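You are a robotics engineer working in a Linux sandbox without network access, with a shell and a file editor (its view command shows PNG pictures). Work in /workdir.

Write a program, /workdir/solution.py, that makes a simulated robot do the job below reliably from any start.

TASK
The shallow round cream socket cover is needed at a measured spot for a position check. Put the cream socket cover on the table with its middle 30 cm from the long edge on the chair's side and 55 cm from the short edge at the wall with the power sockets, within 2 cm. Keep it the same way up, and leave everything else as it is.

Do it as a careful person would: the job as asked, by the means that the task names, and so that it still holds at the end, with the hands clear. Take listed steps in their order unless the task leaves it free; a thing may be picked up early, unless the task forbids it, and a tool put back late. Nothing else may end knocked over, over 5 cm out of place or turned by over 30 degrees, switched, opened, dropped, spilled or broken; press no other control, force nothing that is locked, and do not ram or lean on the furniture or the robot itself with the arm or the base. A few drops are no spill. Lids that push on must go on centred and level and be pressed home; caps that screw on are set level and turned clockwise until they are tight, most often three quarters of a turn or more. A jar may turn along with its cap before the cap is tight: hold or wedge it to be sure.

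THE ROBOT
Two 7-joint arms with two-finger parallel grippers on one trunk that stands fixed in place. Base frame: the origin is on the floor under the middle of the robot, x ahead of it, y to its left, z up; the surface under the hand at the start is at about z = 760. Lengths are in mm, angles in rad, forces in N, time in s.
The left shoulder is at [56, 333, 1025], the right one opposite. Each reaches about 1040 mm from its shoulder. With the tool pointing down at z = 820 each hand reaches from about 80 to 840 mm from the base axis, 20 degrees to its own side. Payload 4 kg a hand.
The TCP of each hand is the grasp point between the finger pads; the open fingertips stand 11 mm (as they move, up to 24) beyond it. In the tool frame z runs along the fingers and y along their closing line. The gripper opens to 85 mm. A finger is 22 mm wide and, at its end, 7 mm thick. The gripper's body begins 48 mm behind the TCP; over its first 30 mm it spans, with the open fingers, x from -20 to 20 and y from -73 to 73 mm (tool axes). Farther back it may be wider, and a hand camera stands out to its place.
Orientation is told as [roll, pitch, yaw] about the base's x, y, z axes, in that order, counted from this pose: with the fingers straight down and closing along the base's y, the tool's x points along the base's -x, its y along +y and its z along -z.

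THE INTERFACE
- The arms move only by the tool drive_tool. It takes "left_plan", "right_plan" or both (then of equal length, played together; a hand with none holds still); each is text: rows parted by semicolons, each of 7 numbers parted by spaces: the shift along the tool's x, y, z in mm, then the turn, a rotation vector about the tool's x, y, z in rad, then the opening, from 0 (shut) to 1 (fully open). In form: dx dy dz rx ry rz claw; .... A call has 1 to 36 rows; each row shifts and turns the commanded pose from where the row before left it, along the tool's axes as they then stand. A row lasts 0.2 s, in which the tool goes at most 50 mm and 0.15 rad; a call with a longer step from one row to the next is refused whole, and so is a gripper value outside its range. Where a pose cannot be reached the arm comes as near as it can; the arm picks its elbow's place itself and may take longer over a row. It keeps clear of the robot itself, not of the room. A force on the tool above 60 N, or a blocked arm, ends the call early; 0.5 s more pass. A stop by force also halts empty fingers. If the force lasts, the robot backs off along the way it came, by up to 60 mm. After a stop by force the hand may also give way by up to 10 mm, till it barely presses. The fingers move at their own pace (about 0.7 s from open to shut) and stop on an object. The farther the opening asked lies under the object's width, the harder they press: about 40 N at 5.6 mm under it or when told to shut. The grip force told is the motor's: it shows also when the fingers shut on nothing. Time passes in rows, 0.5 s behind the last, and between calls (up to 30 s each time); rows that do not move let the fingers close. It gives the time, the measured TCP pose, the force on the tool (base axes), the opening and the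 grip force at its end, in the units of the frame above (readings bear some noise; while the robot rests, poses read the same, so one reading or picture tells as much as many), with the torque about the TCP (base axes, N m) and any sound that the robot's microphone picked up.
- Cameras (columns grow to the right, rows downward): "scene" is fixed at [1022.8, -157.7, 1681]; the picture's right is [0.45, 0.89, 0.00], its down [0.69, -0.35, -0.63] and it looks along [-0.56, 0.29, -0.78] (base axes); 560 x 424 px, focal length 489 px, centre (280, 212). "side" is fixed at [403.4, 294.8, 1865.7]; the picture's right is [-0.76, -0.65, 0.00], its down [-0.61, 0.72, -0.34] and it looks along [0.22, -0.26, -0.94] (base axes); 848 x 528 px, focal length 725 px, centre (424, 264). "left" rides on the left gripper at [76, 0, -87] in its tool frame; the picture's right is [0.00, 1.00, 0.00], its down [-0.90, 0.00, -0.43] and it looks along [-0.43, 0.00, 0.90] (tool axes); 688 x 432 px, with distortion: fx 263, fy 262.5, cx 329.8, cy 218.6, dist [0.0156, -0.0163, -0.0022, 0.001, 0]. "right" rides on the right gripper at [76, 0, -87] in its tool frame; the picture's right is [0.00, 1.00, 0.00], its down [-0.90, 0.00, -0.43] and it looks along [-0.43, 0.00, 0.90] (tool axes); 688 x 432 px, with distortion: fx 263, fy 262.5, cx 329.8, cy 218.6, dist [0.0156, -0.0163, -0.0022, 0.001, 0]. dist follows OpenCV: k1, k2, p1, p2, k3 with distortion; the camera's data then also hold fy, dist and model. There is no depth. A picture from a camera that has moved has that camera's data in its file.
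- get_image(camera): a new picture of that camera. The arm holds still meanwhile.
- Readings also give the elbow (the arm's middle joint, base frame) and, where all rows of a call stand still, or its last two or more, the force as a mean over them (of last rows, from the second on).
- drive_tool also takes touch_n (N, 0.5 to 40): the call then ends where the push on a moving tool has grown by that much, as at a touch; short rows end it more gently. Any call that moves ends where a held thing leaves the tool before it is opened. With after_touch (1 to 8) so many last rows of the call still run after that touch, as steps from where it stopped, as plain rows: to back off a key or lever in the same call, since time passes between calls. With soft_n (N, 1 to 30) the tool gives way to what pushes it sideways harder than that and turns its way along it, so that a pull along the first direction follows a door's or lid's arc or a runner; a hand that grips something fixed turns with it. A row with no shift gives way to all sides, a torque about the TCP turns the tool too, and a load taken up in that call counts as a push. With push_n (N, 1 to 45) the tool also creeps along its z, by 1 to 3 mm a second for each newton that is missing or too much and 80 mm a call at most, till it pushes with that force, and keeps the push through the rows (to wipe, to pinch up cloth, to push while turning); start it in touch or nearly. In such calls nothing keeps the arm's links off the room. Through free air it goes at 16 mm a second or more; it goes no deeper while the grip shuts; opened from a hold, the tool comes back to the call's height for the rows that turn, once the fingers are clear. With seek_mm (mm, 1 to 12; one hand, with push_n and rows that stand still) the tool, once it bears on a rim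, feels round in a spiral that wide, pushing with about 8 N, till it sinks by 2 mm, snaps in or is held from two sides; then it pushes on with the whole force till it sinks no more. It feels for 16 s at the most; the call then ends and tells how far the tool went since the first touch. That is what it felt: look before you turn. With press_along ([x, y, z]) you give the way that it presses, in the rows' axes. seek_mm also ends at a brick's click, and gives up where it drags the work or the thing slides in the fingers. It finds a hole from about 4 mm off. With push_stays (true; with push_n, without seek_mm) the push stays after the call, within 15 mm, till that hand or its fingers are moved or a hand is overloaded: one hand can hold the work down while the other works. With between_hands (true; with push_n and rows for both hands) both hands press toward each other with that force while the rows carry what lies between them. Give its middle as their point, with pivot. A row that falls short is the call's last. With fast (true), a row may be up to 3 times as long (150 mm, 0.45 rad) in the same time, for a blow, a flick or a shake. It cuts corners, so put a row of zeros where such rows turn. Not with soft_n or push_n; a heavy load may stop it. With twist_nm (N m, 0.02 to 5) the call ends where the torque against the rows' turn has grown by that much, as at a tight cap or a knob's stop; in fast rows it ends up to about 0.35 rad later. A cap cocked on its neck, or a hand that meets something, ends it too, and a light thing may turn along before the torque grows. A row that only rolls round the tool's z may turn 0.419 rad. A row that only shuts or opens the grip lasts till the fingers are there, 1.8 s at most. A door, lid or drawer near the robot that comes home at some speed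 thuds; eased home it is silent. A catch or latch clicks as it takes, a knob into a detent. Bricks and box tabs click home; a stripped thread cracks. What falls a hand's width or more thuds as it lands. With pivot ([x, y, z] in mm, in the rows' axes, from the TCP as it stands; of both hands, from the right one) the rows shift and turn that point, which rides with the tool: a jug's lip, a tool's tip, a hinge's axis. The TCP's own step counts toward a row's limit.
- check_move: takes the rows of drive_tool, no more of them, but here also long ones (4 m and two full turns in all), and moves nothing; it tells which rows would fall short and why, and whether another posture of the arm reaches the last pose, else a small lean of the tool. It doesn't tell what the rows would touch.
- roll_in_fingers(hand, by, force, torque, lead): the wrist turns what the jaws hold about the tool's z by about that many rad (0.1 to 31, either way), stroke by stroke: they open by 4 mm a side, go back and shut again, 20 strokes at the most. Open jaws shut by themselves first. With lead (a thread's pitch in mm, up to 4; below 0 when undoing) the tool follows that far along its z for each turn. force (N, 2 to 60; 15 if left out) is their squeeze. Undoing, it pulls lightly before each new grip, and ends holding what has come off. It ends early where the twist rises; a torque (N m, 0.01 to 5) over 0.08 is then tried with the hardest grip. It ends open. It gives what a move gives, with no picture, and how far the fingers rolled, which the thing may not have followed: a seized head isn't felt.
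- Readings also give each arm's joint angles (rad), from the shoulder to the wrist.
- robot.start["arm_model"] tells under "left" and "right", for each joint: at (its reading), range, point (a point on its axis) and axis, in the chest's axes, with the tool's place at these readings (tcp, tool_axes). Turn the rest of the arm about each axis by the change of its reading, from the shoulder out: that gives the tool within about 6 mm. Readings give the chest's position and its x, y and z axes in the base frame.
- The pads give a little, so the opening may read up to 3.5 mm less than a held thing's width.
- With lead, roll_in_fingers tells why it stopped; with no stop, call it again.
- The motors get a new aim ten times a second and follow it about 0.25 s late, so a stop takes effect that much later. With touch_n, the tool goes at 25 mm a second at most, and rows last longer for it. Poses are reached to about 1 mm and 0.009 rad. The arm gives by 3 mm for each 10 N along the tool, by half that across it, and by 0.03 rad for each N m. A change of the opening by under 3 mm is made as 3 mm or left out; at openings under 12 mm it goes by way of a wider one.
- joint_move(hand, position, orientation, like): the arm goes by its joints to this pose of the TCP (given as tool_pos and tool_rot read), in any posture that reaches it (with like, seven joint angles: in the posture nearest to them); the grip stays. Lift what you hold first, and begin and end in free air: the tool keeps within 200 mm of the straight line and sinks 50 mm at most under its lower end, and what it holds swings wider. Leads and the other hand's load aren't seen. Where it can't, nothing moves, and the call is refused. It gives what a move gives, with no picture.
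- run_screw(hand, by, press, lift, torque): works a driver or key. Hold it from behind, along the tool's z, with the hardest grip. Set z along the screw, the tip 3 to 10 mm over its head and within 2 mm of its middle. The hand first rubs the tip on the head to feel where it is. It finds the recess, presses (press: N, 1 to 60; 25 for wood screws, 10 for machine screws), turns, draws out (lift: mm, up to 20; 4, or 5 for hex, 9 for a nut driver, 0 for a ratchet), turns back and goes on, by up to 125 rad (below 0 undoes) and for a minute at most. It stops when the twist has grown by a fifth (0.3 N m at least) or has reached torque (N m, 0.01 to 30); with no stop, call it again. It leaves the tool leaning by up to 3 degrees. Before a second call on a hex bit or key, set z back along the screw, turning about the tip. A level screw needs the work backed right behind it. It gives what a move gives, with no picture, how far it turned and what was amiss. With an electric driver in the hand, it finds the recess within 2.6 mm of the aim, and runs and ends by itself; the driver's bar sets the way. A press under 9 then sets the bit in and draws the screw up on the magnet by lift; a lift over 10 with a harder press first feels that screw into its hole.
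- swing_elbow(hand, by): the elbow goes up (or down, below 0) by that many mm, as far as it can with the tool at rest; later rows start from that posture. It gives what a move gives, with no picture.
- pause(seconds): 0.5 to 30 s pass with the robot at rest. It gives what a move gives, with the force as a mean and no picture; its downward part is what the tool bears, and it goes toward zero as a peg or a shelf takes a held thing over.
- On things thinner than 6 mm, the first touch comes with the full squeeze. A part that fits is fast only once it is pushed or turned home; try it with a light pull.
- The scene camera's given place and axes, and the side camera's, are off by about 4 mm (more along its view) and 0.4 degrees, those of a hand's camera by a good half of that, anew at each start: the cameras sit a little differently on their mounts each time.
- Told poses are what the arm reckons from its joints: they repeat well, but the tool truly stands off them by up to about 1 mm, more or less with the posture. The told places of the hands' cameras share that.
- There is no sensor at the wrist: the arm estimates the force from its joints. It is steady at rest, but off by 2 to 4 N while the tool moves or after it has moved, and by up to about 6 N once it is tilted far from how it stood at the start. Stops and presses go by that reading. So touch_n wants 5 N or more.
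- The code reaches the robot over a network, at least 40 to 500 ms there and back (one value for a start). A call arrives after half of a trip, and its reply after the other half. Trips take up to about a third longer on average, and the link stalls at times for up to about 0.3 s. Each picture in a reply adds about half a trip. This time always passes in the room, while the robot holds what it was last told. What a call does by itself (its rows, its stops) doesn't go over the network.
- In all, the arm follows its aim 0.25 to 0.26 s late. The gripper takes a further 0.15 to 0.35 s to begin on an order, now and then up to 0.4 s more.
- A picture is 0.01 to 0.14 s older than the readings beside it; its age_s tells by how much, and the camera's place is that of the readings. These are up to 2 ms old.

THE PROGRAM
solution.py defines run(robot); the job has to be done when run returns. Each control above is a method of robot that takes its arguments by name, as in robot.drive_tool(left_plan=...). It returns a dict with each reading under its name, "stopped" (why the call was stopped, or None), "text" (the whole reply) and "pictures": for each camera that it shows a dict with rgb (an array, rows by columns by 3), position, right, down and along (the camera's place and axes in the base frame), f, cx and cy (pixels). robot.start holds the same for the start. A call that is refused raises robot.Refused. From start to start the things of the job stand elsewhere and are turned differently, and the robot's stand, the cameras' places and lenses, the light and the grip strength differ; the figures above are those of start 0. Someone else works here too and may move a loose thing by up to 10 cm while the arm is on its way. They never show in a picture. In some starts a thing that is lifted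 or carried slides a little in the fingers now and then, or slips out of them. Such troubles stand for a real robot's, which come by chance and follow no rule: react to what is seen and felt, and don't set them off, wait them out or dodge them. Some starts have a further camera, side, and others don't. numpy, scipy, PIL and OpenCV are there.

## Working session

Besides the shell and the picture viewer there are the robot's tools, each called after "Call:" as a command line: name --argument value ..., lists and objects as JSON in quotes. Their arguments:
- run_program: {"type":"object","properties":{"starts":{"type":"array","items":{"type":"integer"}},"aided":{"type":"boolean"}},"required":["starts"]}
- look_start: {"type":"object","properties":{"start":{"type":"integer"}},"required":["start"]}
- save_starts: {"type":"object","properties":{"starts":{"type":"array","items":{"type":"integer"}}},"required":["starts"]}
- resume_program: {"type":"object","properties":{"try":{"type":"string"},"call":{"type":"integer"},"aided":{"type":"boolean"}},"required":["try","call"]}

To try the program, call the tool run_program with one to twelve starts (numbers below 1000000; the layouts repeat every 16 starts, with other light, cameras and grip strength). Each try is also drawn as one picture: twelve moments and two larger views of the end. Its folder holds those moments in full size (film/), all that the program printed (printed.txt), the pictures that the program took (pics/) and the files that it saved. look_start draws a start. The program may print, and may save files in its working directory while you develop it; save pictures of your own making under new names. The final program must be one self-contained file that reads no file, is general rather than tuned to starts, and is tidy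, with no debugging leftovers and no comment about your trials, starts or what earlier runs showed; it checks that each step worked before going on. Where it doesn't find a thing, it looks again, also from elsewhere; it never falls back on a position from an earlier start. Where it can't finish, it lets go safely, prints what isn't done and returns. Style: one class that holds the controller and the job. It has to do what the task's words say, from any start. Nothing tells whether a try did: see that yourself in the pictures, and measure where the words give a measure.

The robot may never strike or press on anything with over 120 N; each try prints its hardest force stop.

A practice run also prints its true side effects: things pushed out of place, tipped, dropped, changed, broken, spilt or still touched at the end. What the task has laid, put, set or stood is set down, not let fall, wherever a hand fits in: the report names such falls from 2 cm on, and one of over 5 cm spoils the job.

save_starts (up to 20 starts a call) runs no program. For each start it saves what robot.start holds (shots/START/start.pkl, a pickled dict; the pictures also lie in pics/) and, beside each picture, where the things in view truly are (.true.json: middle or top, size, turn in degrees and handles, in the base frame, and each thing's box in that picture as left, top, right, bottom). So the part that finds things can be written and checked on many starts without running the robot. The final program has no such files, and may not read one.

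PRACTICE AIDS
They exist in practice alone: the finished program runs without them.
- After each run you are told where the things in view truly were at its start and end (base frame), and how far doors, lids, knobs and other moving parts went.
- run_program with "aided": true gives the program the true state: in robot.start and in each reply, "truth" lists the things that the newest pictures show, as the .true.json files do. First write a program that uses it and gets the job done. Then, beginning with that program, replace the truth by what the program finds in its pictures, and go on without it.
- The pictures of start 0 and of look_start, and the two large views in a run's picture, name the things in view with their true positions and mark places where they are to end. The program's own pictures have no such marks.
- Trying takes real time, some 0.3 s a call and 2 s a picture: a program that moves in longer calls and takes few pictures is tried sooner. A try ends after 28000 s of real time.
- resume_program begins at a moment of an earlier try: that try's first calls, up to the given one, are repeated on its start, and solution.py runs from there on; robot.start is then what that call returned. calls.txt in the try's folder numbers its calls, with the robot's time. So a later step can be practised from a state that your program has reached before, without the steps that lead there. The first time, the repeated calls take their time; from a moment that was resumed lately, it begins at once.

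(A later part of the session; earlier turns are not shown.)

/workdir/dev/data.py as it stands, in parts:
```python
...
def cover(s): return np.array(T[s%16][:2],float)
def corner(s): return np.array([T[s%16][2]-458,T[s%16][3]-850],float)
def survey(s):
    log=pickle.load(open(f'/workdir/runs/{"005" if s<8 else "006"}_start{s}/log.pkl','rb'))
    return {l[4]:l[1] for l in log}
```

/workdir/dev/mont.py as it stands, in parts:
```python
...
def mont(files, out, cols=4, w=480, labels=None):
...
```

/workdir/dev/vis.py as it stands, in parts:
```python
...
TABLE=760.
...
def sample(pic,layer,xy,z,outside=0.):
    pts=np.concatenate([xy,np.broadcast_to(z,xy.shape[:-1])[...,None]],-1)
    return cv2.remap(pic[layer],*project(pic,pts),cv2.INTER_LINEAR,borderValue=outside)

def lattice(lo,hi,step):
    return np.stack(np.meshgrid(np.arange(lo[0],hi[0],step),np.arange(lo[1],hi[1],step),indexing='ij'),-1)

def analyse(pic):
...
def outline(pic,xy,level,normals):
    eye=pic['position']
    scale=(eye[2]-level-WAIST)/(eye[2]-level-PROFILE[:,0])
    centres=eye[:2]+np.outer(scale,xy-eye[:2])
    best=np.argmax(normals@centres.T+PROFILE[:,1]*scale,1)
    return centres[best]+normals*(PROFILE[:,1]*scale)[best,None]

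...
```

```bash
cd /workdir/dev; cat >> vis.py <<'E'

def pin_holes(pic,grid,level):
    grey=sample(pic,'grey',grid,level+WAIST+2)
    xx,yy,xy=(ndimage.gaussian_filter(grey,1.7,order=o) for o in ((2,0),(0,2),(1,1)))
    dots=1.7**2*((xx+yy)/2-np.hypot((xx-yy)/2,xy))
    dots=np.pad(cv2.dilate(dots,np.ones((3,3),np.uint8)),14)
    def at(a):
        i,j=14+round(13.2*np.cos(a)),14+round(13.2*np.sin(a))
        return dots[i:i+grid.shape[0],j:j+grid.shape[1]]
    score=np.zeros(grid.shape[:2],np.float32)
    for a in np.radians(np.arange(0,360,8)):
        np.maximum(score,np.minimum(at(a-.88),at(a+.88)),out=score)
    return score

def candidates(pic,lo,hi,level=TABLE):
    grid=lattice(lo,hi,1.)
    pale=sample(pic,'pale',grid,level+WAIST)
    r=np.hypot(*np.mgrid[-40:41,-40:41])
    disc,ring=r<25,(r>33)&(r<40)
    inside=cv2.filter2D(pale,-1,disc/disc.sum()); around=cv2.filter2D(pale,-1,ring/ring.sum())
    holes=pin_holes(pic,grid,level)
    score=np.minimum(holes,.12)/.12*(inside-.5*around)*(inside>.6)
    peaks=(score>.15)&(score==ndimage.maximum_filter(score,25))
    return grid[peaks],np.c_[score[peaks],inside[peaks],around[peaks]]

def fit_outline(pic,xy,level=TABLE):
    a=np.linspace(0,2*np.pi,72,endpoint=False); n=np.stack([np.cos(a),np.sin(a)],1)
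    A=np.c_[n,np.ones(len(n))]
    for reach in (7,4,4):
        off=np.arange(-reach-1.5,reach+1.6,.5)
        rays=outline(pic,xy,level,n)[:,None]+off[:,None]*n[:,None]
        warmth,grey=(sample(pic,k,rays,level+WAIST,np.nan) for k in ('warmth','grey'))
        step=np.nan_to_num(warmth[:,6:]-warmth[:,:-6]+GW*np.clip(grey[:,:-6]-grey[:,6:],0,.3))
        miss,clear=off[3:-3][step.argmax(1)],(step.max(1)>.06)
        clear&=np.abs(miss)<reach
        if clear.sum()<20: return xy,0.,0
        w=clear*1.
        for _ in range(8):
            sol=np.linalg.lstsq(A*w[:,None],miss*w,rcond=None)[0]
            err=miss-A@sol; w=clear/(1+(err/1.5)**2)
        xy=xy+sol[:2]
    return xy,np.mean(clear&(np.abs(err)<1.5)),sol[2]
GW=.3
def holes(pic,xy,level=TABLE):
    return pin_holes(pic,lattice(xy-25,xy+25.1,1),level)[24:27,24:27].max()
def cream(pic,xy,level=TABLE):
    g=lattice(xy-26,xy+26.1,1); r=np.linalg.norm(g-xy,axis=-1)
    return sample(pic,'pale',g,level+WAIST+3)[(r>21)&(r<25)].mean()
E
cat > t1.py <<'E'
from vis import *; from data import *
tr=[];fa=[]
def sets():
    for s in range(16):
        for k,p in survey(s).items(): yield s,k,p,cover(s)
    log=pickle.load(open('../runs/004_start0/log.pkl','rb'))
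    for i,l in enumerate(log):
        if l[4] in('high','hover','around','left','left high','gripped','down'):
            yield 0,f'{i}{l[4]}',l[1],np.array((762,316) if i<15 else (422,1) if i<35 else (661,-180),float)
for s,k,p,c in sets():
        p=analyse(p); e=p['position']; h=e[2]-760
        xy,sc=candidates(p,e[:2]-h,e[:2]+h)
        hit=False
        for q,v in zip(xy,sc):
            q2,rd,dr=fit_outline(p,q); h=holes(p,q2)
            ob=np.degrees(np.arctan2(np.linalg.norm(q2-p['position'][:2]),p['position'][2]-772))
            if np.linalg.norm(q-c)<15: tr.append((s,k,rd,dr,h,cream(p,q2),*v,*(q2-c),ob)); hit=True
            else: fa.append((s,k,rd,dr,h,cream(p,q2),*v,*(q2-corner(s)),ob))
        if not hit and (k in('L0','L2','L4','L5') or k[0] not in 'LR'): print('miss',s,k)
np.set_printoptions(precision=2,suppress=True,linewidth=150)
print('round dr holes cream score inside around dx dy oblique')
A=np.array([t[2:] for t in tr]); print(len(A)); print(np.percentile(A[A[:,-1]<35],[0,5,50,95,100],axis=0))
for t in tr:
    if (t[2]<.6 or t[4]<.08 or t[5]<.7) and t[-1]<42 or t[1][0] not in 'LR': print('weak',t[:2],np.array(t[2:]))
print(len(fa))
for t in sorted([t for t in fa if t[4]>.03 and abs(t[3])<2.5 and t[5]>.55],key=lambda t:-t[2])[:14]: print('false',t[:2],np.array(t[2:]))
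E
time python3 t1.py
```

```text
miss 15 L4
miss 0 20high
round dr holes cream score inside around dx dy oblique
155
[[  0.    -2.15   0.     0.4    0.2    0.68  -0.   -14.9   -9.77   4.35]
 [  0.26  -1.75   0.01   0.69   0.56   0.74  -0.    -5.63  -3.08   6.85]
 [  0.9   -0.11   0.29   1.     0.94   0.98   0.08   1.3   -0.28  17.31]
 [  1.     1.03   0.53   1.     0.99   1.     0.42   5.46   5.31  32.64]
 [  1.     1.95   0.74   1.     1.     1.     0.62   7.4    9.12  34.93]]
weak (1, 'L0') [ 0.74 -1.76  0.    1.    0.91  0.99  0.16  1.96 -0.36 27.24]
weak (1, 'L1') [ 0.64 -1.18  0.    0.93  0.83  0.97  0.27  0.06  0.49 40.4 ]
weak (1, 'L2') [ 0.72 -2.15  0.01  1.    0.82  0.98  0.33  1.81 -0.11 24.18]
weak (2, 'L0') [ 0.75 -0.3   0.03  1.    0.61  0.79  0.35  4.7   5.95 32.71]
weak (2, 'L0') [ 0.75 -0.58  0.    1.    0.92  1.    0.16  5.09  5.88 32.75]
weak (2, 'L2') [ 0.76 -0.83  0.    0.99  0.85  0.99  0.28  5.41  6.36 31.51]
weak (2, 'L3') [ 0.24  0.42  0.01  0.7   0.59  0.75  0.32 -8.87  3.5  29.66]
weak (2, 'L5') [ 0.26 -0.25  0.01  0.63  0.59  0.74  0.3  -9.76  0.86 11.95]
weak (4, 'L0') [ 0.71 -1.34  0.    1.    0.87  1.    0.26  6.6  -1.85 32.32]
weak (4, 'L2') [ 0.79 -1.85  0.    0.98  0.78  0.98  0.42  7.39 -0.52 31.43]
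weak (5, 'L3') [ 0.42 -0.46  0.03  0.73  0.39  0.77  0.21  2.47 -0.87 31.89]
weak (6, 'L2') [ 0.54 -2.47  0.01  0.95  0.83  0.98  0.3   1.62  6.38 37.01]
weak (7, 'L0') [ 0.58  0.44  0.17  1.    0.63  0.83  0.4   4.09 -0.57 21.26]
weak (7, 'L1') [ 0.58 -1.8   0.    0.98  0.81  0.99  0.37  9.59  8.29 36.94]
weak (7, 'L2') [ 0.26 -2.07  0.02  0.95  0.63  0.86  0.47 -2.57  1.06 15.3 ]
weak (7, 'L3') [ 0.64 -0.69  0.01  0.94  0.2   0.87  0.16  3.59 -4.04 28.13]
weak (7, 'L5') [  0.     0.     0.18   0.52   0.61   0.74   0.26 -14.9    0.1   18.66]
weak (8, 'L0') [ 0.82 -0.92  0.07  1.    0.81  1.    0.38  6.45 -1.14 23.18]
weak (8, 'L1') [ 0.78 -0.18  0.    0.94  0.86  0.98  0.24  6.93  1.95 40.75]
weak (8, 'L2') [ 0.88 -1.37  0.07  1.    0.69  0.99  0.6   6.47 -0.21 20.43]
weak (8, 'L4') [ 0.6  -0.71  0.02  0.83  0.7   0.77  0.14  1.76  1.43 22.26]
weak (9, 'L2') [ 0.19 -1.94  0.01  0.57  0.57  0.71  0.29 -6.03 -9.77 13.94]
weak (9, 'L3') [ 0.    0.    0.02  0.4   0.51  0.68  0.34  0.44 -6.85 30.65]
weak (9, 'L3') [ 0.57  0.83  0.15  0.94  0.76  0.87  0.22 -0.48  5.38 29.33]
weak (9, 'L5') [ 0.    0.    0.03  0.53  0.55  0.69  0.26 -2.75 -9.71 21.2 ]
weak (10, 'L2') [ 0.49  0.19  0.44  0.88  0.92  0.99  0.13  4.59 -1.81 36.88]
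weak (10, 'L4') [ 0.9  -1.34  0.07  1.    0.74  0.98  0.49  5.61  2.37 19.47]
weak (11, 'L2') [ 0.25 -1.77  0.02  0.65  0.56  0.72  0.33 -0.27 -7.83 13.38]
weak (11, 'L3') [ 0.64 -0.63  0.05  0.91  0.56  0.82  0.23  1.42 -1.09 30.58]
weak (11, 'L5') [ 0.18 -1.34  0.03  0.65  0.56  0.71  0.3   1.42 -6.87 21.14]
weak (12, 'L2') [ 0.49 -0.47  0.49  0.97  0.65  0.85  0.4  -1.92 -1.97 34.93]
weak (13, 'L1') [ 0.38 -1.15  0.21  0.98  0.61  0.78  0.35  0.43  5.29 32.2 ]
weak (15, 'L3') [ 0.75  0.22  0.03  0.82  0.21  0.73  0.13 -1.99  1.81 22.6 ]
weak (0, '11high') [ 0.93  0.22  0.21  1.    0.96  1.    0.07  0.18 -0.73  5.05]
weak (0, '12hover') [ 0.92  0.23  0.36  0.91  0.94  0.96  0.03 -0.27 -0.42  8.04]
weak (0, '13around') [ 0.92  0.23  0.47  0.73  0.87  0.89  0.03 -1.24  0.47 13.24]
weak (0, '14gripped') [ 0.75  0.12  0.5   0.74  0.81  0.89  0.15 -1.15 -0.41 12.73]
weak (0, '17down') [ 0.81  0.57  0.48  0.93  0.86  0.92  0.12 -0.17 -0.55 12.66]
weak (0, '18left') [ 1.    0.44  0.37  0.99  0.96  0.96 -0.    0.83 -0.19  7.57]
weak (0, '19left high') [1.   0.59 0.21 1.   0.99 0.99 0.   1.29 0.01 4.94]
weak (0, '19left high') [ 1.    0.59  0.21  1.    0.99  0.99  0.    1.31 -0.01  4.94]
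weak (0, '21hover') [ 1.    0.16  0.42  0.97  0.95  0.95  0.    1.06 -0.4   8.11]
weak (0, '22around') [ 1.   -0.    0.67  0.94  0.87  0.91  0.08  0.16  0.07 12.62]
weak (0, '23gripped') [ 0.81  0.08  0.61  0.79  0.73  0.81  0.17  0.37 -1.94 11.72]
weak (0, '26down') [ 0.83  0.18  0.52  0.96  0.85  0.91  0.1   1.46 -1.08 12.04]
weak (0, '27left') [ 1.    0.17  0.35  1.    0.95  0.95 -0.    2.56 -1.04  7.31]
weak (0, '27left') [ 1.    0.17  0.35  1.    0.95  0.95 -0.    2.55 -1.01  7.31]
weak (0, '27left') [ 1.    0.18  0.35  1.    0.95  0.95 -0.    2.56 -1.02  7.31]
weak (0, '27left') [ 1.    0.18  0.35  1.    0.95  0.95 -0.    2.57 -1.03  7.3 ]
weak (0, '27left') [ 1.    0.19  0.35  1.    0.95  0.95 -0.    2.56 -1.01  7.31]
weak (0, '27left') [ 1.    0.16  0.35  1.    0.95  0.95 -0.    2.56 -1.02  7.31]
weak (0, '27left') [ 1.    0.18  0.35  1.    0.95  0.95 -0.    2.57 -1.03  7.3 ]
weak (0, '27left') [ 1.    0.17  0.35  1.    0.95  0.95 -0.    2.57 -1.03  7.3 ]
weak (0, '27left') [ 1.    0.17  0.35  1.    0.95  0.95 -0.    2.55 -1.04  7.31]
weak (0, '27left') [ 1.    0.18  0.35  1.    0.95  0.95 -0.    2.58 -1.02  7.3 ]
weak (0, '27left') [ 1.    0.16  0.35  1.    0.95  0.95 -0.    2.57 -1.02  7.3 ]
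weak (0, '27left') [ 1.    0.19  0.35  1.    0.95  0.95  0.    2.55 -1.03  7.31]
weak (0, '28left high') [ 1.    0.43  0.22  1.    0.62  0.74  0.24  3.03 -0.5   4.36]
weak (0, '28left high') [ 1.    0.41  0.22  1.    0.99  0.99  0.    2.98 -0.49  4.37]
weak (0, '28left high') [ 1.    0.41  0.22  1.    0.99  0.99  0.    3.05 -0.48  4.35]
weak (0, '29high') [ 1.   -0.35  0.37  1.    0.98  0.98 -0.    2.27  0.14  9.59]
weak (0, '30hover') [ 1.   -0.77  0.44  1.    0.96  0.96  0.    2.24 -0.29 15.07]
weak (0, '30hover') [ 1.   -0.76  0.44  1.    0.96  0.96  0.    2.21 -0.28 15.08]
weak (0, '30hover') [ 1.   -0.76  0.44  1.    0.96  0.96  0.    2.26 -0.29 15.06]
weak (0, '30hover') [ 1.   -0.77  0.44  1.    0.96  0.96  0.    2.25 -0.28 15.07]
weak (0, '30hover') [ 1.   -0.77  0.44  1.    0.96  0.96  0.    2.24 -0.31 15.07]
weak (0, '30hover') [ 1.   -0.76  0.44  1.    0.96  0.96  0.    2.21 -0.26 15.08]
weak (0, '30hover') [ 1.   -0.77  0.44  1.    0.96  0.96  0.    2.25 -0.34 15.07]
weak (0, '30hover') [ 1.   -0.77  0.44  1.    0.96  0.96  0.    2.22 -0.26 15.08]
weak (0, '31around') [ 0.94 -1.6   0.48  1.    0.95  0.95  0.01  2.75 -0.95 25.08]
weak (0, '32gripped') [ 0.85 -1.8   0.5   1.    0.89  0.94  0.1   3.05  2.35 24.21]
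weak (0, '35down') [ 0.76 -1.75  0.74  0.92  0.82  0.87  0.11  2.69  1.68 24.31]
weak (0, '36left') [ 1.   -0.71  0.49  1.    0.99  0.99  0.    2.68  2.02 14.9 ]
weak (0, '37left high') [ 1.   -0.28  0.4   1.    0.99  0.99 -0.    2.79  2.61  9.5 ]
2212
false (6, 'L3') [   0.99    0.99    0.33    1.      0.62    0.9     0.55  384.97 1085.4    18.66]
false (11, 'L0') [   0.88    0.21    0.21    0.99    0.59    0.74    0.3   302.14 1025.91   19.86]
false (7, 'L4') [   0.86   -0.13    0.19    0.99    0.61    0.75    0.27  325.24 1042.     21.14]
false (14, 'L0') [  0.6    0.67   0.13   0.67   0.52   0.66   0.29 404.83 828.04  46.34]
false (13, 'L5') [   0.57    1.04    0.26    0.99    0.17    0.67    0.31  269.65 1043.38   25.14]
false (0, 'R0') [  0.54   2.08   0.04   0.72   0.36   0.86   0.1  374.43 328.63  24.24]
false (1, 'R2') [  0.54  -1.88   0.06   0.61   0.54   0.71   0.32 224.   747.2   44.13]
false (7, 'L0') [  0.54  -1.52   0.08   0.76   0.52   0.73   0.43 422.04 851.09  40.68]
false (9, 'R3') [  0.54   0.82   0.05   0.67   0.38   0.84   0.57 367.85 938.6   46.7 ]
false (11, 'L0') [  0.54  -1.43   0.07   0.72   0.49   0.69   0.4  419.59 850.79  40.68]
false (14, 'L2') [  0.54   1.08   0.14   0.66   0.47   0.61   0.27 405.07 828.22  46.56]
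false (2, 'R3') [  0.53  -0.21   0.12   0.58   0.46   0.62   0.33 408.08 790.79  36.03]
false (3, 'L0') [  0.53  -2.27   0.06   0.74   0.5    0.7    0.4  404.62 855.93  42.14]
false (8, 'R3') [  0.53   1.44   0.12   0.58   0.39   0.62   0.45 394.4  849.01  41.76]
real	0m25.667s
user	0m23.370s
sys	0m2.886s
```

```bash
cd /workdir && ls dev runs && cat dev/vis.py && cat dev/data.py dev/geo.py dev/mont.py
```

```text
dev:
c.png
data.py
draft1.py
geo.py
m_left.png
m_right.png
m_scene.png
m_side.png
mont.py
o.png
t1.py
t2.py
vis.py

runs:
002_start1
003_start0
004_start0
004_start2
005_start0
005_start1
005_start2
005_start3
005_start4
005_start5
005_start6
005_start7
006_start10
006_start11
006_start12
006_start13
006_start14
006_start15
006_start8
006_start9
import cv2, numpy as np
from scipy import ndimage
TABLE=760.
RADIUS=28.5; WAIST=12.
PROFILE=np.array([(3,25.5),(7,27.7),(12,28.5),(17,27.7),(22,25.5),(26,23)])

def project(pic, points):
    d=np.asarray(points,float)-pic['position']
    depth=d@pic['along']
    depth=np.where(depth>1,depth,np.nan)
    x,y=d@pic['right']/depth,d@pic['down']/depth
    k1,k2,p1,p2,k3=pic.get('dist',[0]*5)
    r2=x*x+y*y
    gain=np.where(r2<3,1+r2*(k1+r2*(k2+r2*k3)),np.nan)
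    u=pic['cx']+pic['f']*(x*gain+2*p1*x*y+p2*(r2+2*x*x))
    v=pic['cy']+pic.get('fy',pic['f'])*(y*gain+p1*(r2+2*y*y)+2*p2*x*y)
    return np.nan_to_num(u-.5,nan=-9).astype(np.float32),np.nan_to_num(v-.5,nan=-9).astype(np.float32)

def sample(pic,layer,xy,z,outside=0.):
    pts=np.concatenate([xy,np.broadcast_to(z,xy.shape[:-1])[...,None]],-1)
    return cv2.remap(pic[layer],*project(pic,pts),cv2.INTER_LINEAR,borderValue=outside)

def lattice(lo,hi,step):
    return np.stack(np.meshgrid(np.arange(lo[0],hi[0],step),np.arange(lo[1],hi[1],step),indexing='ij'),-1)

def analyse(pic):
    pic=dict(pic)
    r,g,b=cv2.split(cv2.GaussianBlur(pic['rgb'].astype(np.float32),(0,0),.8)+4)
    warmth,redness=np.log(r/b),np.log(r/g)
    likely=(warmth>.45)&(redness>.15)&(redness<.55)&(r>80)
    if likely.sum()<500: likely=r>0
    warmth,redness=warmth-np.median(warmth[likely]),redness-np.median(redness[likely])
    light=g/np.median(g[likely])
    wood=(warmth>-.27)&(warmth<.6)&(np.abs(redness-.2*warmth)<.13)&(light>.42)
    wood=cv2.morphologyEx(wood.astype(np.uint8),cv2.MORPH_OPEN,cv2.getStructuringElement(cv2.MORPH_ELLIPSE,(7,7)))
    pale=np.clip((-warmth-.15)/.25,0,1)*np.clip((light-.4)/.15,0,1)*(warmth>-1.1)*(redness>-.45)
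    pic.update(wood=wood.astype(np.float32),pale=pale.astype(np.float32),warmth=warmth,grey=np.log(pic['rgb'].astype(np.float32).mean(2)+4))
    return pic

def outline(pic,xy,level,normals):
    eye=pic['position']
    scale=(eye[2]-level-WAIST)/(eye[2]-level-PROFILE[:,0])
    centres=eye[:2]+np.outer(scale,xy-eye[:2])
    best=np.argmax(normals@centres.T+PROFILE[:,1]*scale,1)
    return centres[best]+normals*(PROFILE[:,1]*scale)[best,None]

def fit_outline(pic,xy,level=TABLE):
    a=np.linspace(0,2*np.pi,72,endpoint=False); n=np.stack([np.cos(a),np.sin(a)],1)
    for reach in (8,5,4):
        off=np.arange(-reach-1.5,reach+1.6,.5)
        rays=outline(pic,xy,level,n)[:,None]+off[:,None]*n[:,None]
        pr=sample(pic,'warmth',rays,level+WAIST,np.nan)
        step=np.nan_to_num(pr[:,6:]-pr[:,:-6])
        miss,clear=off[3:-3][step.argmax(1)],step.max(1)>.1
        if clear.sum()<20: return xy,0.,0
        A=np.c_[n,np.ones(len(n))]; w=clear*1.
        for _ in range(6):
            sol=np.linalg.lstsq(A*w[:,None],miss*w,rcond=None)[0]
            err=miss-A@sol; w=clear/np.sqrt(1+err**2)
        xy=xy+sol[:2]
    return xy,np.mean(clear&(np.abs(err)<1.5)),sol[2]

def holes(pic,xy,level=TABLE):
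    g=sample(pic,'grey',lattice(xy-24,xy+24.1,1),level+19)
    ring=np.zeros((11,11),np.uint8); cv2.circle(ring,(5,5),4,1)
    dark=cv2.erode(g,ring)-cv2.GaussianBlur(g,(0,0),.7)
    a=np.radians(np.arange(0,360,6)); best=0
    d=cv2.dilate(dark,np.ones((5,5),np.uint8))
    at=lambda a:d[np.rint(24+12.5*np.cos(a)).astype(int),np.rint(24+12.5*np.sin(a)).astype(int)]
    return np.minimum(at(a-.93),at(a+.93)).max()

def candidates(pic,lo,hi,level=TABLE):
    grid=lattice(lo,hi,2.)
    pale=sample(pic,'pale',grid,level+WAIST)
    r=np.hypot(*np.mgrid[-42:43:2,-42:43:2])
    disc,ring=r<24,(r>34)&(r<42)
    score=cv2.filter2D(pale,-1,disc/disc.sum()-ring/ring.sum())
    peaks=(score>.4)&(score==ndimage.maximum_filter(score,15))
    return grid[peaks],score[peaks]

def pin_holes(pic,grid,level):
    grey=sample(pic,'grey',grid,level+WAIST+2)
    xx,yy,xy=(ndimage.gaussian_filter(grey,1.7,order=o) for o in ((2,0),(0,2),(1,1)))
    dots=1.7**2*((xx+yy)/2-np.hypot((xx-yy)/2,xy))
    dots=np.pad(cv2.dilate(dots,np.ones((3,3),np.uint8)),14)
    def at(a):
        i,j=14+round(13.2*np.cos(a)),14+round(13.2*np.sin(a))
        return dots[i:i+grid.shape[0],j:j+grid.shape[1]]
    score=np.zeros(grid.shape[:2],np.float32)
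    for a in np.radians(np.arange(0,360,8)):
        np.maximum(score,np.minimum(at(a-.88),at(a+.88)),out=score)
    return score

def candidates(pic,lo,hi,level=TABLE):
    grid=lattice(lo,hi,1.)
    pale=sample(pic,'pale',grid,level+WAIST)
    r=np.hypot(*np.mgrid[-40:41,-40:41])
    disc,ring=r<25,(r>33)&(r<40)
    inside=cv2.filter2D(pale,-1,disc/disc.sum()); around=cv2.filter2D(pale,-1,ring/ring.sum())
    holes=pin_holes(pic,grid,level)
    score=np.minimum(holes,.12)/.12*(inside-.5*around)*(inside>.6)
    peaks=(score>.15)&(score==ndimage.maximum_filter(score,25))
    return grid[peaks],np.c_[score[peaks],inside[peaks],around[peaks]]

def fit_outline(pic,xy,level=TABLE):
    a=np.linspace(0,2*np.pi,72,endpoint=False); n=np.stack([np.cos(a),np.sin(a)],1)
    A=np.c_[n,np.ones(len(n))]
    for reach in (7,4,4):
        off=np.arange(-reach-1.5,reach+1.6,.5)
        rays=outline(pic,xy,level,n)[:,None]+off[:,None]*n[:,None]
        warmth,grey=(sample(pic,k,rays,level+WAIST,np.nan) for k in ('warmth','grey'))
        step=np.nan_to_num(warmth[:,6:]-warmth[:,:-6]+GW*np.clip(grey[:,:-6]-grey[:,6:],0,.3))
        miss,clear=off[3:-3][step.argmax(1)],(step.max(1)>.06)
        clear&=np.abs(miss)<reach
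        if clear.sum()<20: return xy,0.,0
        w=clear*1.
        for _ in range(8):
            sol=np.linalg.lstsq(A*w[:,None],miss*w,rcond=None)[0]
            err=miss-A@sol; w=clear/(1+(err/1.5)**2)
        xy=xy+sol[:2]
    return xy,np.mean(clear&(np.abs(err)<1.5)),sol[2]
GW=.3
def holes(pic,xy,level=TABLE):
    return pin_holes(pic,lattice(xy-25,xy+25.1,1),level)[24:27,24:27].max()
def cream(pic,xy,level=TABLE):
    g=lattice(xy-26,xy+26.1,1); r=np.linalg.norm(g-xy,axis=-1)
    return sample(pic,'pale',g,level+WAIST+3)[(r>21)&(r<25)].mean()
import pickle, numpy as np
T={0:(762,316,818,120),1:(743,257,918,70),2:(793,232,918,20),3:(817,268,868,70),4:(796,262,918,70),5:(644,239,818,70),6:(844,353,918,120),7:(685,259,818,70),8:(715,289,818,70),9:(665,246,918,20),10:(846,251,918,70),11:(659,246,818,70),12:(833,252,918,70),13:(634,262,818,70),14:(733,204,868,20),15:(688,298,818,120)}
def cover(s): return np.array(T[s%16][:2],float)
def corner(s): return np.array([T[s%16][2]-458,T[s%16][3]-850],float)
def survey(s):
    log=pickle.load(open(f'/workdir/runs/{"005" if s<8 else "006"}_start{s}/log.pkl','rb'))
    return {l[4]:l[1] for l in log}
import numpy as np, cv2, pickle
def project(p, P):
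    P=np.asarray(P,float); d=P-np.asarray(p['position'])
    z=d@np.asarray(p['along']); x=d@np.asarray(p['right'])/z; y=d@np.asarray(p['down'])/z
    if 'dist' in p:
        k1,k2,p1,p2,k3=p['dist']; r2=x*x+y*y; g=1+k1*r2+k2*r2**2+k3*r2**3
        bad=r2>3.0
        x,y=x*g+2*p1*x*y+p2*(r2+2*x*x), y*g+p1*(r2+2*y*y)+2*p2*x*y
        x=np.where(bad,-9,x)
    u=p['cx']+p['f']*x; v=p['cy']+p.get('fy',p['f'])*y
    return np.stack([np.where(z>0,u,-1e4),v],-1)
def ortho(p,x0,x1,y0,y1,z=760,res=1.0):
    xs=np.arange(x1,x0,-res); ys=np.arange(y1,y0,-res)
    X,Y=np.meshgrid(xs,ys,indexing='ij')
    uv=project(p,np.stack([X,Y,np.full_like(X,z)],-1)).astype(np.float32)
    return cv2.remap(np.ascontiguousarray(p['rgb'][...,::-1]),uv[...,0]-.5,uv[...,1]-.5,cv2.INTER_LINEAR)
def grid(im,x0,x1,y0,y1,res=1.0,step=100):
    for x in range(int(np.ceil(x0/step))*step,int(x1),step):
        r=int((x1-x)/res); cv2.line(im,(0,r),(im.shape[1],r),(255,255,0),1); cv2.putText(im,str(x),(2,r-2),0,.5,(255,255,0),1)
    for y in range(int(np.ceil(y0/step))*step,int(y1),step):
        c=int((y1-y)/res); cv2.line(im,(c,0),(c,im.shape[0]),(255,255,0),1); cv2.putText(im,str(y),(c+2,12),0,.5,(255,255,0),1)
    return im
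def ray(p,u,v):
    x=(u-p['cx'])/p['f']; y=(v-p['cy'])/p.get('fy',p['f'])
    if 'dist' in p:
        K=np.array([[p['f'],0,p['cx']],[0,p['fy'],p['cy']],[0,0,1]])
        x,y=cv2.undistortPoints(np.array([[[u,v]]],float),K,np.array(p['dist']))[0,0]
    d=np.asarray(p['along'])+x*np.asarray(p['right'])+y*np.asarray(p['down']); return d/np.linalg.norm(d)
def tri(obs):
    A=np.zeros((3,3));b=np.zeros(3)
    for p,u,v in obs:
        d=ray(p,u,v); M=np.eye(3)-np.outer(d,d); A+=M; b+=M@np.asarray(p['position'])
    return np.linalg.solve(A,b)
import sys, cv2, numpy as np, os
def mont(files, out, cols=4, w=480, labels=None):
    ims=[]
    for i,f in enumerate(files):
        im=cv2.imread(f) if isinstance(f,str) else f
        if im is None: im=np.zeros((300,480,3),np.uint8)
        h=int(im.shape[0]*w/im.shape[1])
        im=cv2.resize(im,(w,h),interpolation=cv2.INTER_AREA)
        cv2.putText(im,str(labels[i] if labels else i),(5,20),0,0.7,(0,255,255),2)
        ims.append(im)
    H=max(i.shape[0] for i in ims)
    ims=[np.pad(i,((0,H-i.shape[0]),(0,0),(0,0))) for i in ims]
    while len(ims)%cols: ims.append(np.zeros_like(ims[0]))
    cv2.imwrite(out,np.vstack([np.hstack(ims[i:i+cols]) for i in range(0,len(ims),cols)]))
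if __name__=='__main__':
    for c in ['scene','side','left','right']:
        mont([f'shots/{s}/pics/000_{c}.png' for s in range(16)],f'dev/m_{c}.png')
```

```bash
cd /workdir && cat dev/draft1.py && cat solution.py && cat dev/t1.py && nproc && python3 -c "import cv2, scipy, numpy; print(cv2.__version__, scipy.__version__, numpy.__version__)"
```

```text
import pickle
import numpy as np
from scipy.spatial.transform import Rotation as Rot
DOWN=np.diag([-1.,1.,-1.])
def attitude(az,lean):
    return (Rot.from_euler('z',az)*Rot.from_euler('y',-lean)*Rot.from_euler('z',np.pi)).as_matrix()@DOWN
class J:
    def __init__(s,r): s.r=r; s.st=r.start; s.log=[]
    def pose(s,h):
        return np.array(s.st[h+'_tool_pos']), Rot.from_euler('xyz',s.st[h+'_tool_rot']).as_matrix()@DOWN
    def rows(s,h,way,claw=1,stride=45):
        p,R=s.pose(h); out=[]
        for q,Q in way:
            q=np.array(q,float); Q=R if Q is None else Q
            rv=Rot.from_matrix(R.T@Q).as_rotvec()
            n=int(max(np.linalg.norm(q-p)/stride,np.linalg.norm(rv)/.14))+1
            step=(q-p)/n
            for i in range(n):
                out.append([*(R.T@step),*(rv/n),claw]); R=R@Rot.from_rotvec(rv/n).as_matrix()
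            p=q
        return out
    def go(s,h,way,claw=1,stride=45,**k):
        rows=s.rows(h,way,claw,stride)
        for i in range(0,len(rows),36):
            t=';'.join(' '.join(f'{v:.4f}' for v in r) for r in rows[i:i+36])
            s.st=s.r.drive_tool(**{h+'_plan':t},**k)
            if s.st['stopped']: break
        s.say(h,np.round(way[-1][0]))
        return s.st['stopped']
    def say(s,h,t):
        print(s.st['clock'],h,t,'->',s.st[h+'_tool_pos'],s.st[h+'_gripper_width'],s.st[h+'_grip_force'],s.st[h+'_wrist_force'],s.st[h+'_joint angles'],s.st[h+'_elbow'],s.st['stopped'],s.st.get('sound'))
        if s.st['stopped']: print(s.st['text'])
    def grip(s,h,c):
        s.st=s.r.drive_tool(**{h+'_plan':f'0 0 0 0 0 0 {c}'}); s.say(h,'grip')
    def look(s,h,tag):
        r=s.r.get_image(camera=h)
        s.truth=r.get('truth') or []
        s.log.append((h,r['pictures'][h],r.get('truth'),s.pose(h),tag))
        c=[t for t in s.truth if t['name']=='socket cover' and t['size'][2]<32]
        print('  look',tag,[(t['centre'],t['tilt']) for t in c])
        if c: s.cover=np.array(c[0]['centre'])
        for t in s.truth:
            if t['name']=='oak table': s.edge=t['top'][0]-458; s.wall=t['top'][1]-850
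        return r
    def move(s,h,az,lean,route):
        R=attitude(az,lean); off=-R@np.array([-2,0,12.]); up=np.array([0,0,1.])
        for k in range(3):
            c=np.array([*s.cover[:2],773.])
            s.go(h,[(c+off+up*200,R)]); s.look(h,'high')
            c=np.array([*s.cover[:2],773.])
            s.go(h,[(c+off+up*80,R)],.88); s.look(h,'hover')
            if np.linalg.norm(s.cover[:2]-c[:2])<3: break
        s.go(h,[(c+off+up*35,R)],.88)
        s.go(h,[(c+off,R)],.88,touch_n=8); s.look(h,'around')
        s.grip(h,0); s.look(h,'gripped')
        bad=s.go(h,[(c+off+up*30,R)],0,20); s.look(h,'lifted')
        for x,y,a in route:
            if bad: break
            R=attitude(a,lean); off=-R@np.array([-2,0,12.]); c=np.array([x,y,773.])
            bad=s.go(h,[(c+off+up*30,R)],0,25)
        s.look(h,'carried')
        if not bad:
            s.go(h,[(c+off-up*4,R)],0,touch_n=6); s.look(h,'down')
        s.grip(h,.88)
        p,R=s.pose(h)
        s.go(h,[(p+up*80,R)],.88); s.look(h,'left')
        s.go(h,[(p+up*200,R)]); s.look(h,'left high')
        return not bad
def run(robot):
    j=J(robot)
    try: job(j,robot)
    finally: pickle.dump(j.log,open('log.pkl','wb'))
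def job(j,robot):
    L=np.radians(25)
    for h in ('left','right'):
        p,R=j.pose(h)
        j.go(h,[((p[0],p[1],1080),None)])
        m=robot.start['arm_model'][h]
        sg=np.sign(np.dot(m['axis'][6],m['tool_axes'][2]))
        turn=-np.sign(j.st[h+'_joint angles'][6])*sg*np.pi
        side=1 if h=='left' else -1
        q=(520,side*350,1080)
        j.go(h,[(q,R@Rot.from_rotvec([0,0,turn/2]).as_matrix()),(q,attitude(0,L))])
    j.look('right','R0'); j.look('left','L0')
    e,w=j.edge,j.wall
    for h,poses in (('right',[((e+70,w+200,990),0,L),((e+70,w+450,990),0,L),((e+270,w+550,990),0,L),((e+70,w+700,990),0,L),((520,-350,1080),0,L)]),
                    ('left',[((e+70,w+850,990),0,L),((e+120,w+1020,1010),0,L),((e+300,w+1200,1010),0,L),((e+330,w+950,990),0,L)])):
        for i,(q,az,le) in enumerate(poses):
            j.go(h,[(q,attitude(az,le))]); j.look(h,h[0].upper()+str(i+1))
    for k in range(3):
        far=j.cover[0]>720
        if j.cover[1]>100:
            rt=[(j.cover[0]-30,w+1060,-.3),(e+150,w+1030,-.3),(e+62,w+930,0),(e+62,0,0)] if j.cover[0]>e+200 else [(e+62,w+930,0),(e+62,0,0)]
            j.move('left',-.7 if far else -1.0,np.radians(25 if far else 12),rt)
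    j.go('left',[((520,350,1080),attitude(0,L))])
    for k in range(3):
        rt=[(e+62,w+490,0),(e+230,w+490,0),(e+300,w+550,0)] if j.cover[0]<e+150 else [(e+300,w+550,0)]
        if j.move('right',0,np.radians(12),rt): break
    print('goal',e+300,w+550,'cover',j.cover)
import pickle
import numpy as np
from scipy.spatial.transform import Rotation as Rot
DOWN=np.diag([-1.,1.,-1.])
def attitude(az,lean):
    return (Rot.from_euler('z',az)*Rot.from_euler('y',-lean)*Rot.from_euler('z',np.pi)).as_matrix()@DOWN
class J:
    def __init__(s,r): s.r=r; s.st=r.start; s.log=[]
    def pose(s,h):
        return np.array(s.st[h+'_tool_pos']), Rot.from_euler('xyz',s.st[h+'_tool_rot']).as_matrix()@DOWN
    def rows(s,h,way,claw=1,stride=45):
        p,R=s.pose(h); out=[]
        for q,Q in way:
            q=np.array(q,float); Q=R if Q is None else Q
            rv=Rot.from_matrix(R.T@Q).as_rotvec()
            n=int(max(np.linalg.norm(q-p)/stride,np.linalg.norm(rv)/.14))+1
            step=(q-p)/n
            for i in range(n):
                out.append([*(R.T@step),*(rv/n),claw]); R=R@Rot.from_rotvec(rv/n).as_matrix()
            p=q
        return out
    def go(s,h,way,claw=1,stride=45,**k):
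        rows=s.rows(h,way,claw,stride)
        for i in range(0,len(rows),36):
            t=';'.join(' '.join(f'{v:.4f}' for v in r) for r in rows[i:i+36])
            s.st=s.r.drive_tool(**{h+'_plan':t},**k)
            if s.st['stopped']: break
        return s.st['stopped']
    def say(s,h,t):
        print(s.st['clock'],h,t,'->',s.st[h+'_tool_pos'],s.st[h+'_gripper_width'],s.st[h+'_grip_force'],s.st[h+'_wrist_force'],s.st[h+'_joint angles'],s.st[h+'_elbow'],s.st['stopped'],s.st.get('sound'))
        if s.st['stopped']: print(s.st['text'])
    def grip(s,h,c):
        s.st=s.r.drive_tool(**{h+'_plan':f'0 0 0 0 0 0 {c}'}); s.say(h,'grip')
    def look(s,h,tag):
        r=s.r.get_image(camera=h)
        s.truth=r.get('truth') or []
        s.log.append((h,r['pictures'][h],r.get('truth'),s.pose(h),tag))
        c=[t for t in s.truth if t['name']=='socket cover' and t['size'][2]<32]
        if c: s.cover=np.array(c[0]['centre'])
        for t in s.truth:
            if t['name']=='oak table': s.edge=t['top'][0]-458; s.wall=t['top'][1]-850
        return r
    def move(s,h,az,lean,route):
        R=attitude(az,lean); off=-R@np.array([-2,0,12.]); up=np.array([0,0,1.])
        for k in range(3):
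            c=np.array([*s.cover[:2],773.])
            s.go(h,[(c+off+up*200,R)]); s.look(h,'high')
            c=np.array([*s.cover[:2],773.])
            s.go(h,[(c+off+up*80,R)],.88); s.look(h,'hover')
            if np.linalg.norm(s.cover[:2]-c[:2])<3: break
        s.go(h,[(c+off+up*35,R)],.88)
        s.go(h,[(c+off,R)],.88,touch_n=8); s.look(h,'around')
        s.grip(h,0); s.look(h,'gripped')
        bad=s.go(h,[(c+off+up*30,R)],0,20); s.look(h,'lifted')
        for x,y,a in route:
            if bad: break
            R=attitude(a,lean); off=-R@np.array([-2,0,12.]); c=np.array([x,y,773.])
            bad=s.go(h,[(c+off+up*30,R)],0,25)
        s.look(h,'carried')
        if not bad:
            s.go(h,[(c+off-up*4,R)],0,touch_n=6); s.look(h,'down')
        s.grip(h,.88)
        p,R=s.pose(h)
        s.go(h,[(p+up*80,R)],.88); s.look(h,'left')
        s.go(h,[(p+up*200,R)]); s.look(h,'left high')
        return not bad
def run(robot):
    j=J(robot)
    try: job(j,robot)
    finally: pickle.dump(j.log,open('log.pkl','wb'))
def job(j,robot):
    L=np.radians(25)
    for h in ('left','right'):
        p,R=j.pose(h)
        j.go(h,[((p[0],p[1],1080),None)])
        m=robot.start['arm_model'][h]
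        sg=np.sign(np.dot(m['axis'][6],m['tool_axes'][2]))
        turn=-np.sign(j.st[h+'_joint angles'][6])*sg*np.pi
        side=1 if h=='left' else -1
        q=(520,side*350,1080)
        j.go(h,[(q,R@Rot.from_rotvec([0,0,turn/2]).as_matrix()),(q,attitude(0,L))])
    j.look('right','R0'); j.look('left','L0')
    for h,poses in (('right',[(480,-520,990),(480,-300,990),(680,-220,990),(480,-60,990),(520,-350,1080)]),
                    ('left',[(480,100,990),(560,290,1010),(720,430,1010),(740,170,990),(730,290,950)])):
        for i,q in enumerate(poses):
            j.go(h,[(q,attitude(0,L))])
            if q[2]<1080: j.look(h,h[0].upper()+str(i+1))
from vis import *; from data import *
tr=[];fa=[]
def sets():
    for s in range(16):
        for k,p in survey(s).items(): yield s,k,p,cover(s)
    log=pickle.load(open('../runs/004_start0/log.pkl','rb'))
    for i,l in enumerate(log):
        if l[4] in('high','hover','around','left','left high','gripped','down'):
            yield 0,f'{i}{l[4]}',l[1],np.array((762,316) if i<15 else (422,1) if i<35 else (661,-180),float)
for s,k,p,c in sets():
        p=analyse(p); e=p['position']; h=e[2]-760
        xy,sc=candidates(p,e[:2]-h,e[:2]+h)
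        hit=False
        for q,v in zip(xy,sc):
            q2,rd,dr=fit_outline(p,q); h=holes(p,q2)
            ob=np.degrees(np.arctan2(np.linalg.norm(q2-p['position'][:2]),p['position'][2]-772))
            if np.linalg.norm(q-c)<15: tr.append((s,k,rd,dr,h,cream(p,q2),*v,*(q2-c),ob)); hit=True
            else: fa.append((s,k,rd,dr,h,cream(p,q2),*v,*(q2-corner(s)),ob))
        if not hit and (k in('L0','L2','L4','L5') or k[0] not in 'LR'): print('miss',s,k)
np.set_printoptions(precision=2,suppress=True,linewidth=150)
print('round dr holes cream score inside around dx dy oblique')
A=np.array([t[2:] for t in tr]); print(len(A)); print(np.percentile(A[A[:,-1]<35],[0,5,50,95,100],axis=0))
for t in tr:
    if (t[2]<.6 or t[4]<.08 or t[5]<.7) and t[-1]<42 or t[1][0] not in 'LR': print('weak',t[:2],np.array(t[2:]))
print(len(fa))
for t in sorted([t for t in fa if t[4]>.03 and abs(t[3])<2.5 and t[5]>.55],key=lambda t:-t[2])[:14]: print('false',t[:2],np.array(t[2:]))
2
4.12.0 1.16.1 2.3.5
```

```bash
cd /workdir/dev && cat > v1.py <<'E'
from data import *; from mont import mont
import cv2
d=survey(2)
mont([p['rgb'][...,::-1].copy() for p in d.values()],'o.png',cols=3,w=600,labels=list(d))
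E
python3 v1.py
```

```text
(no output)
```

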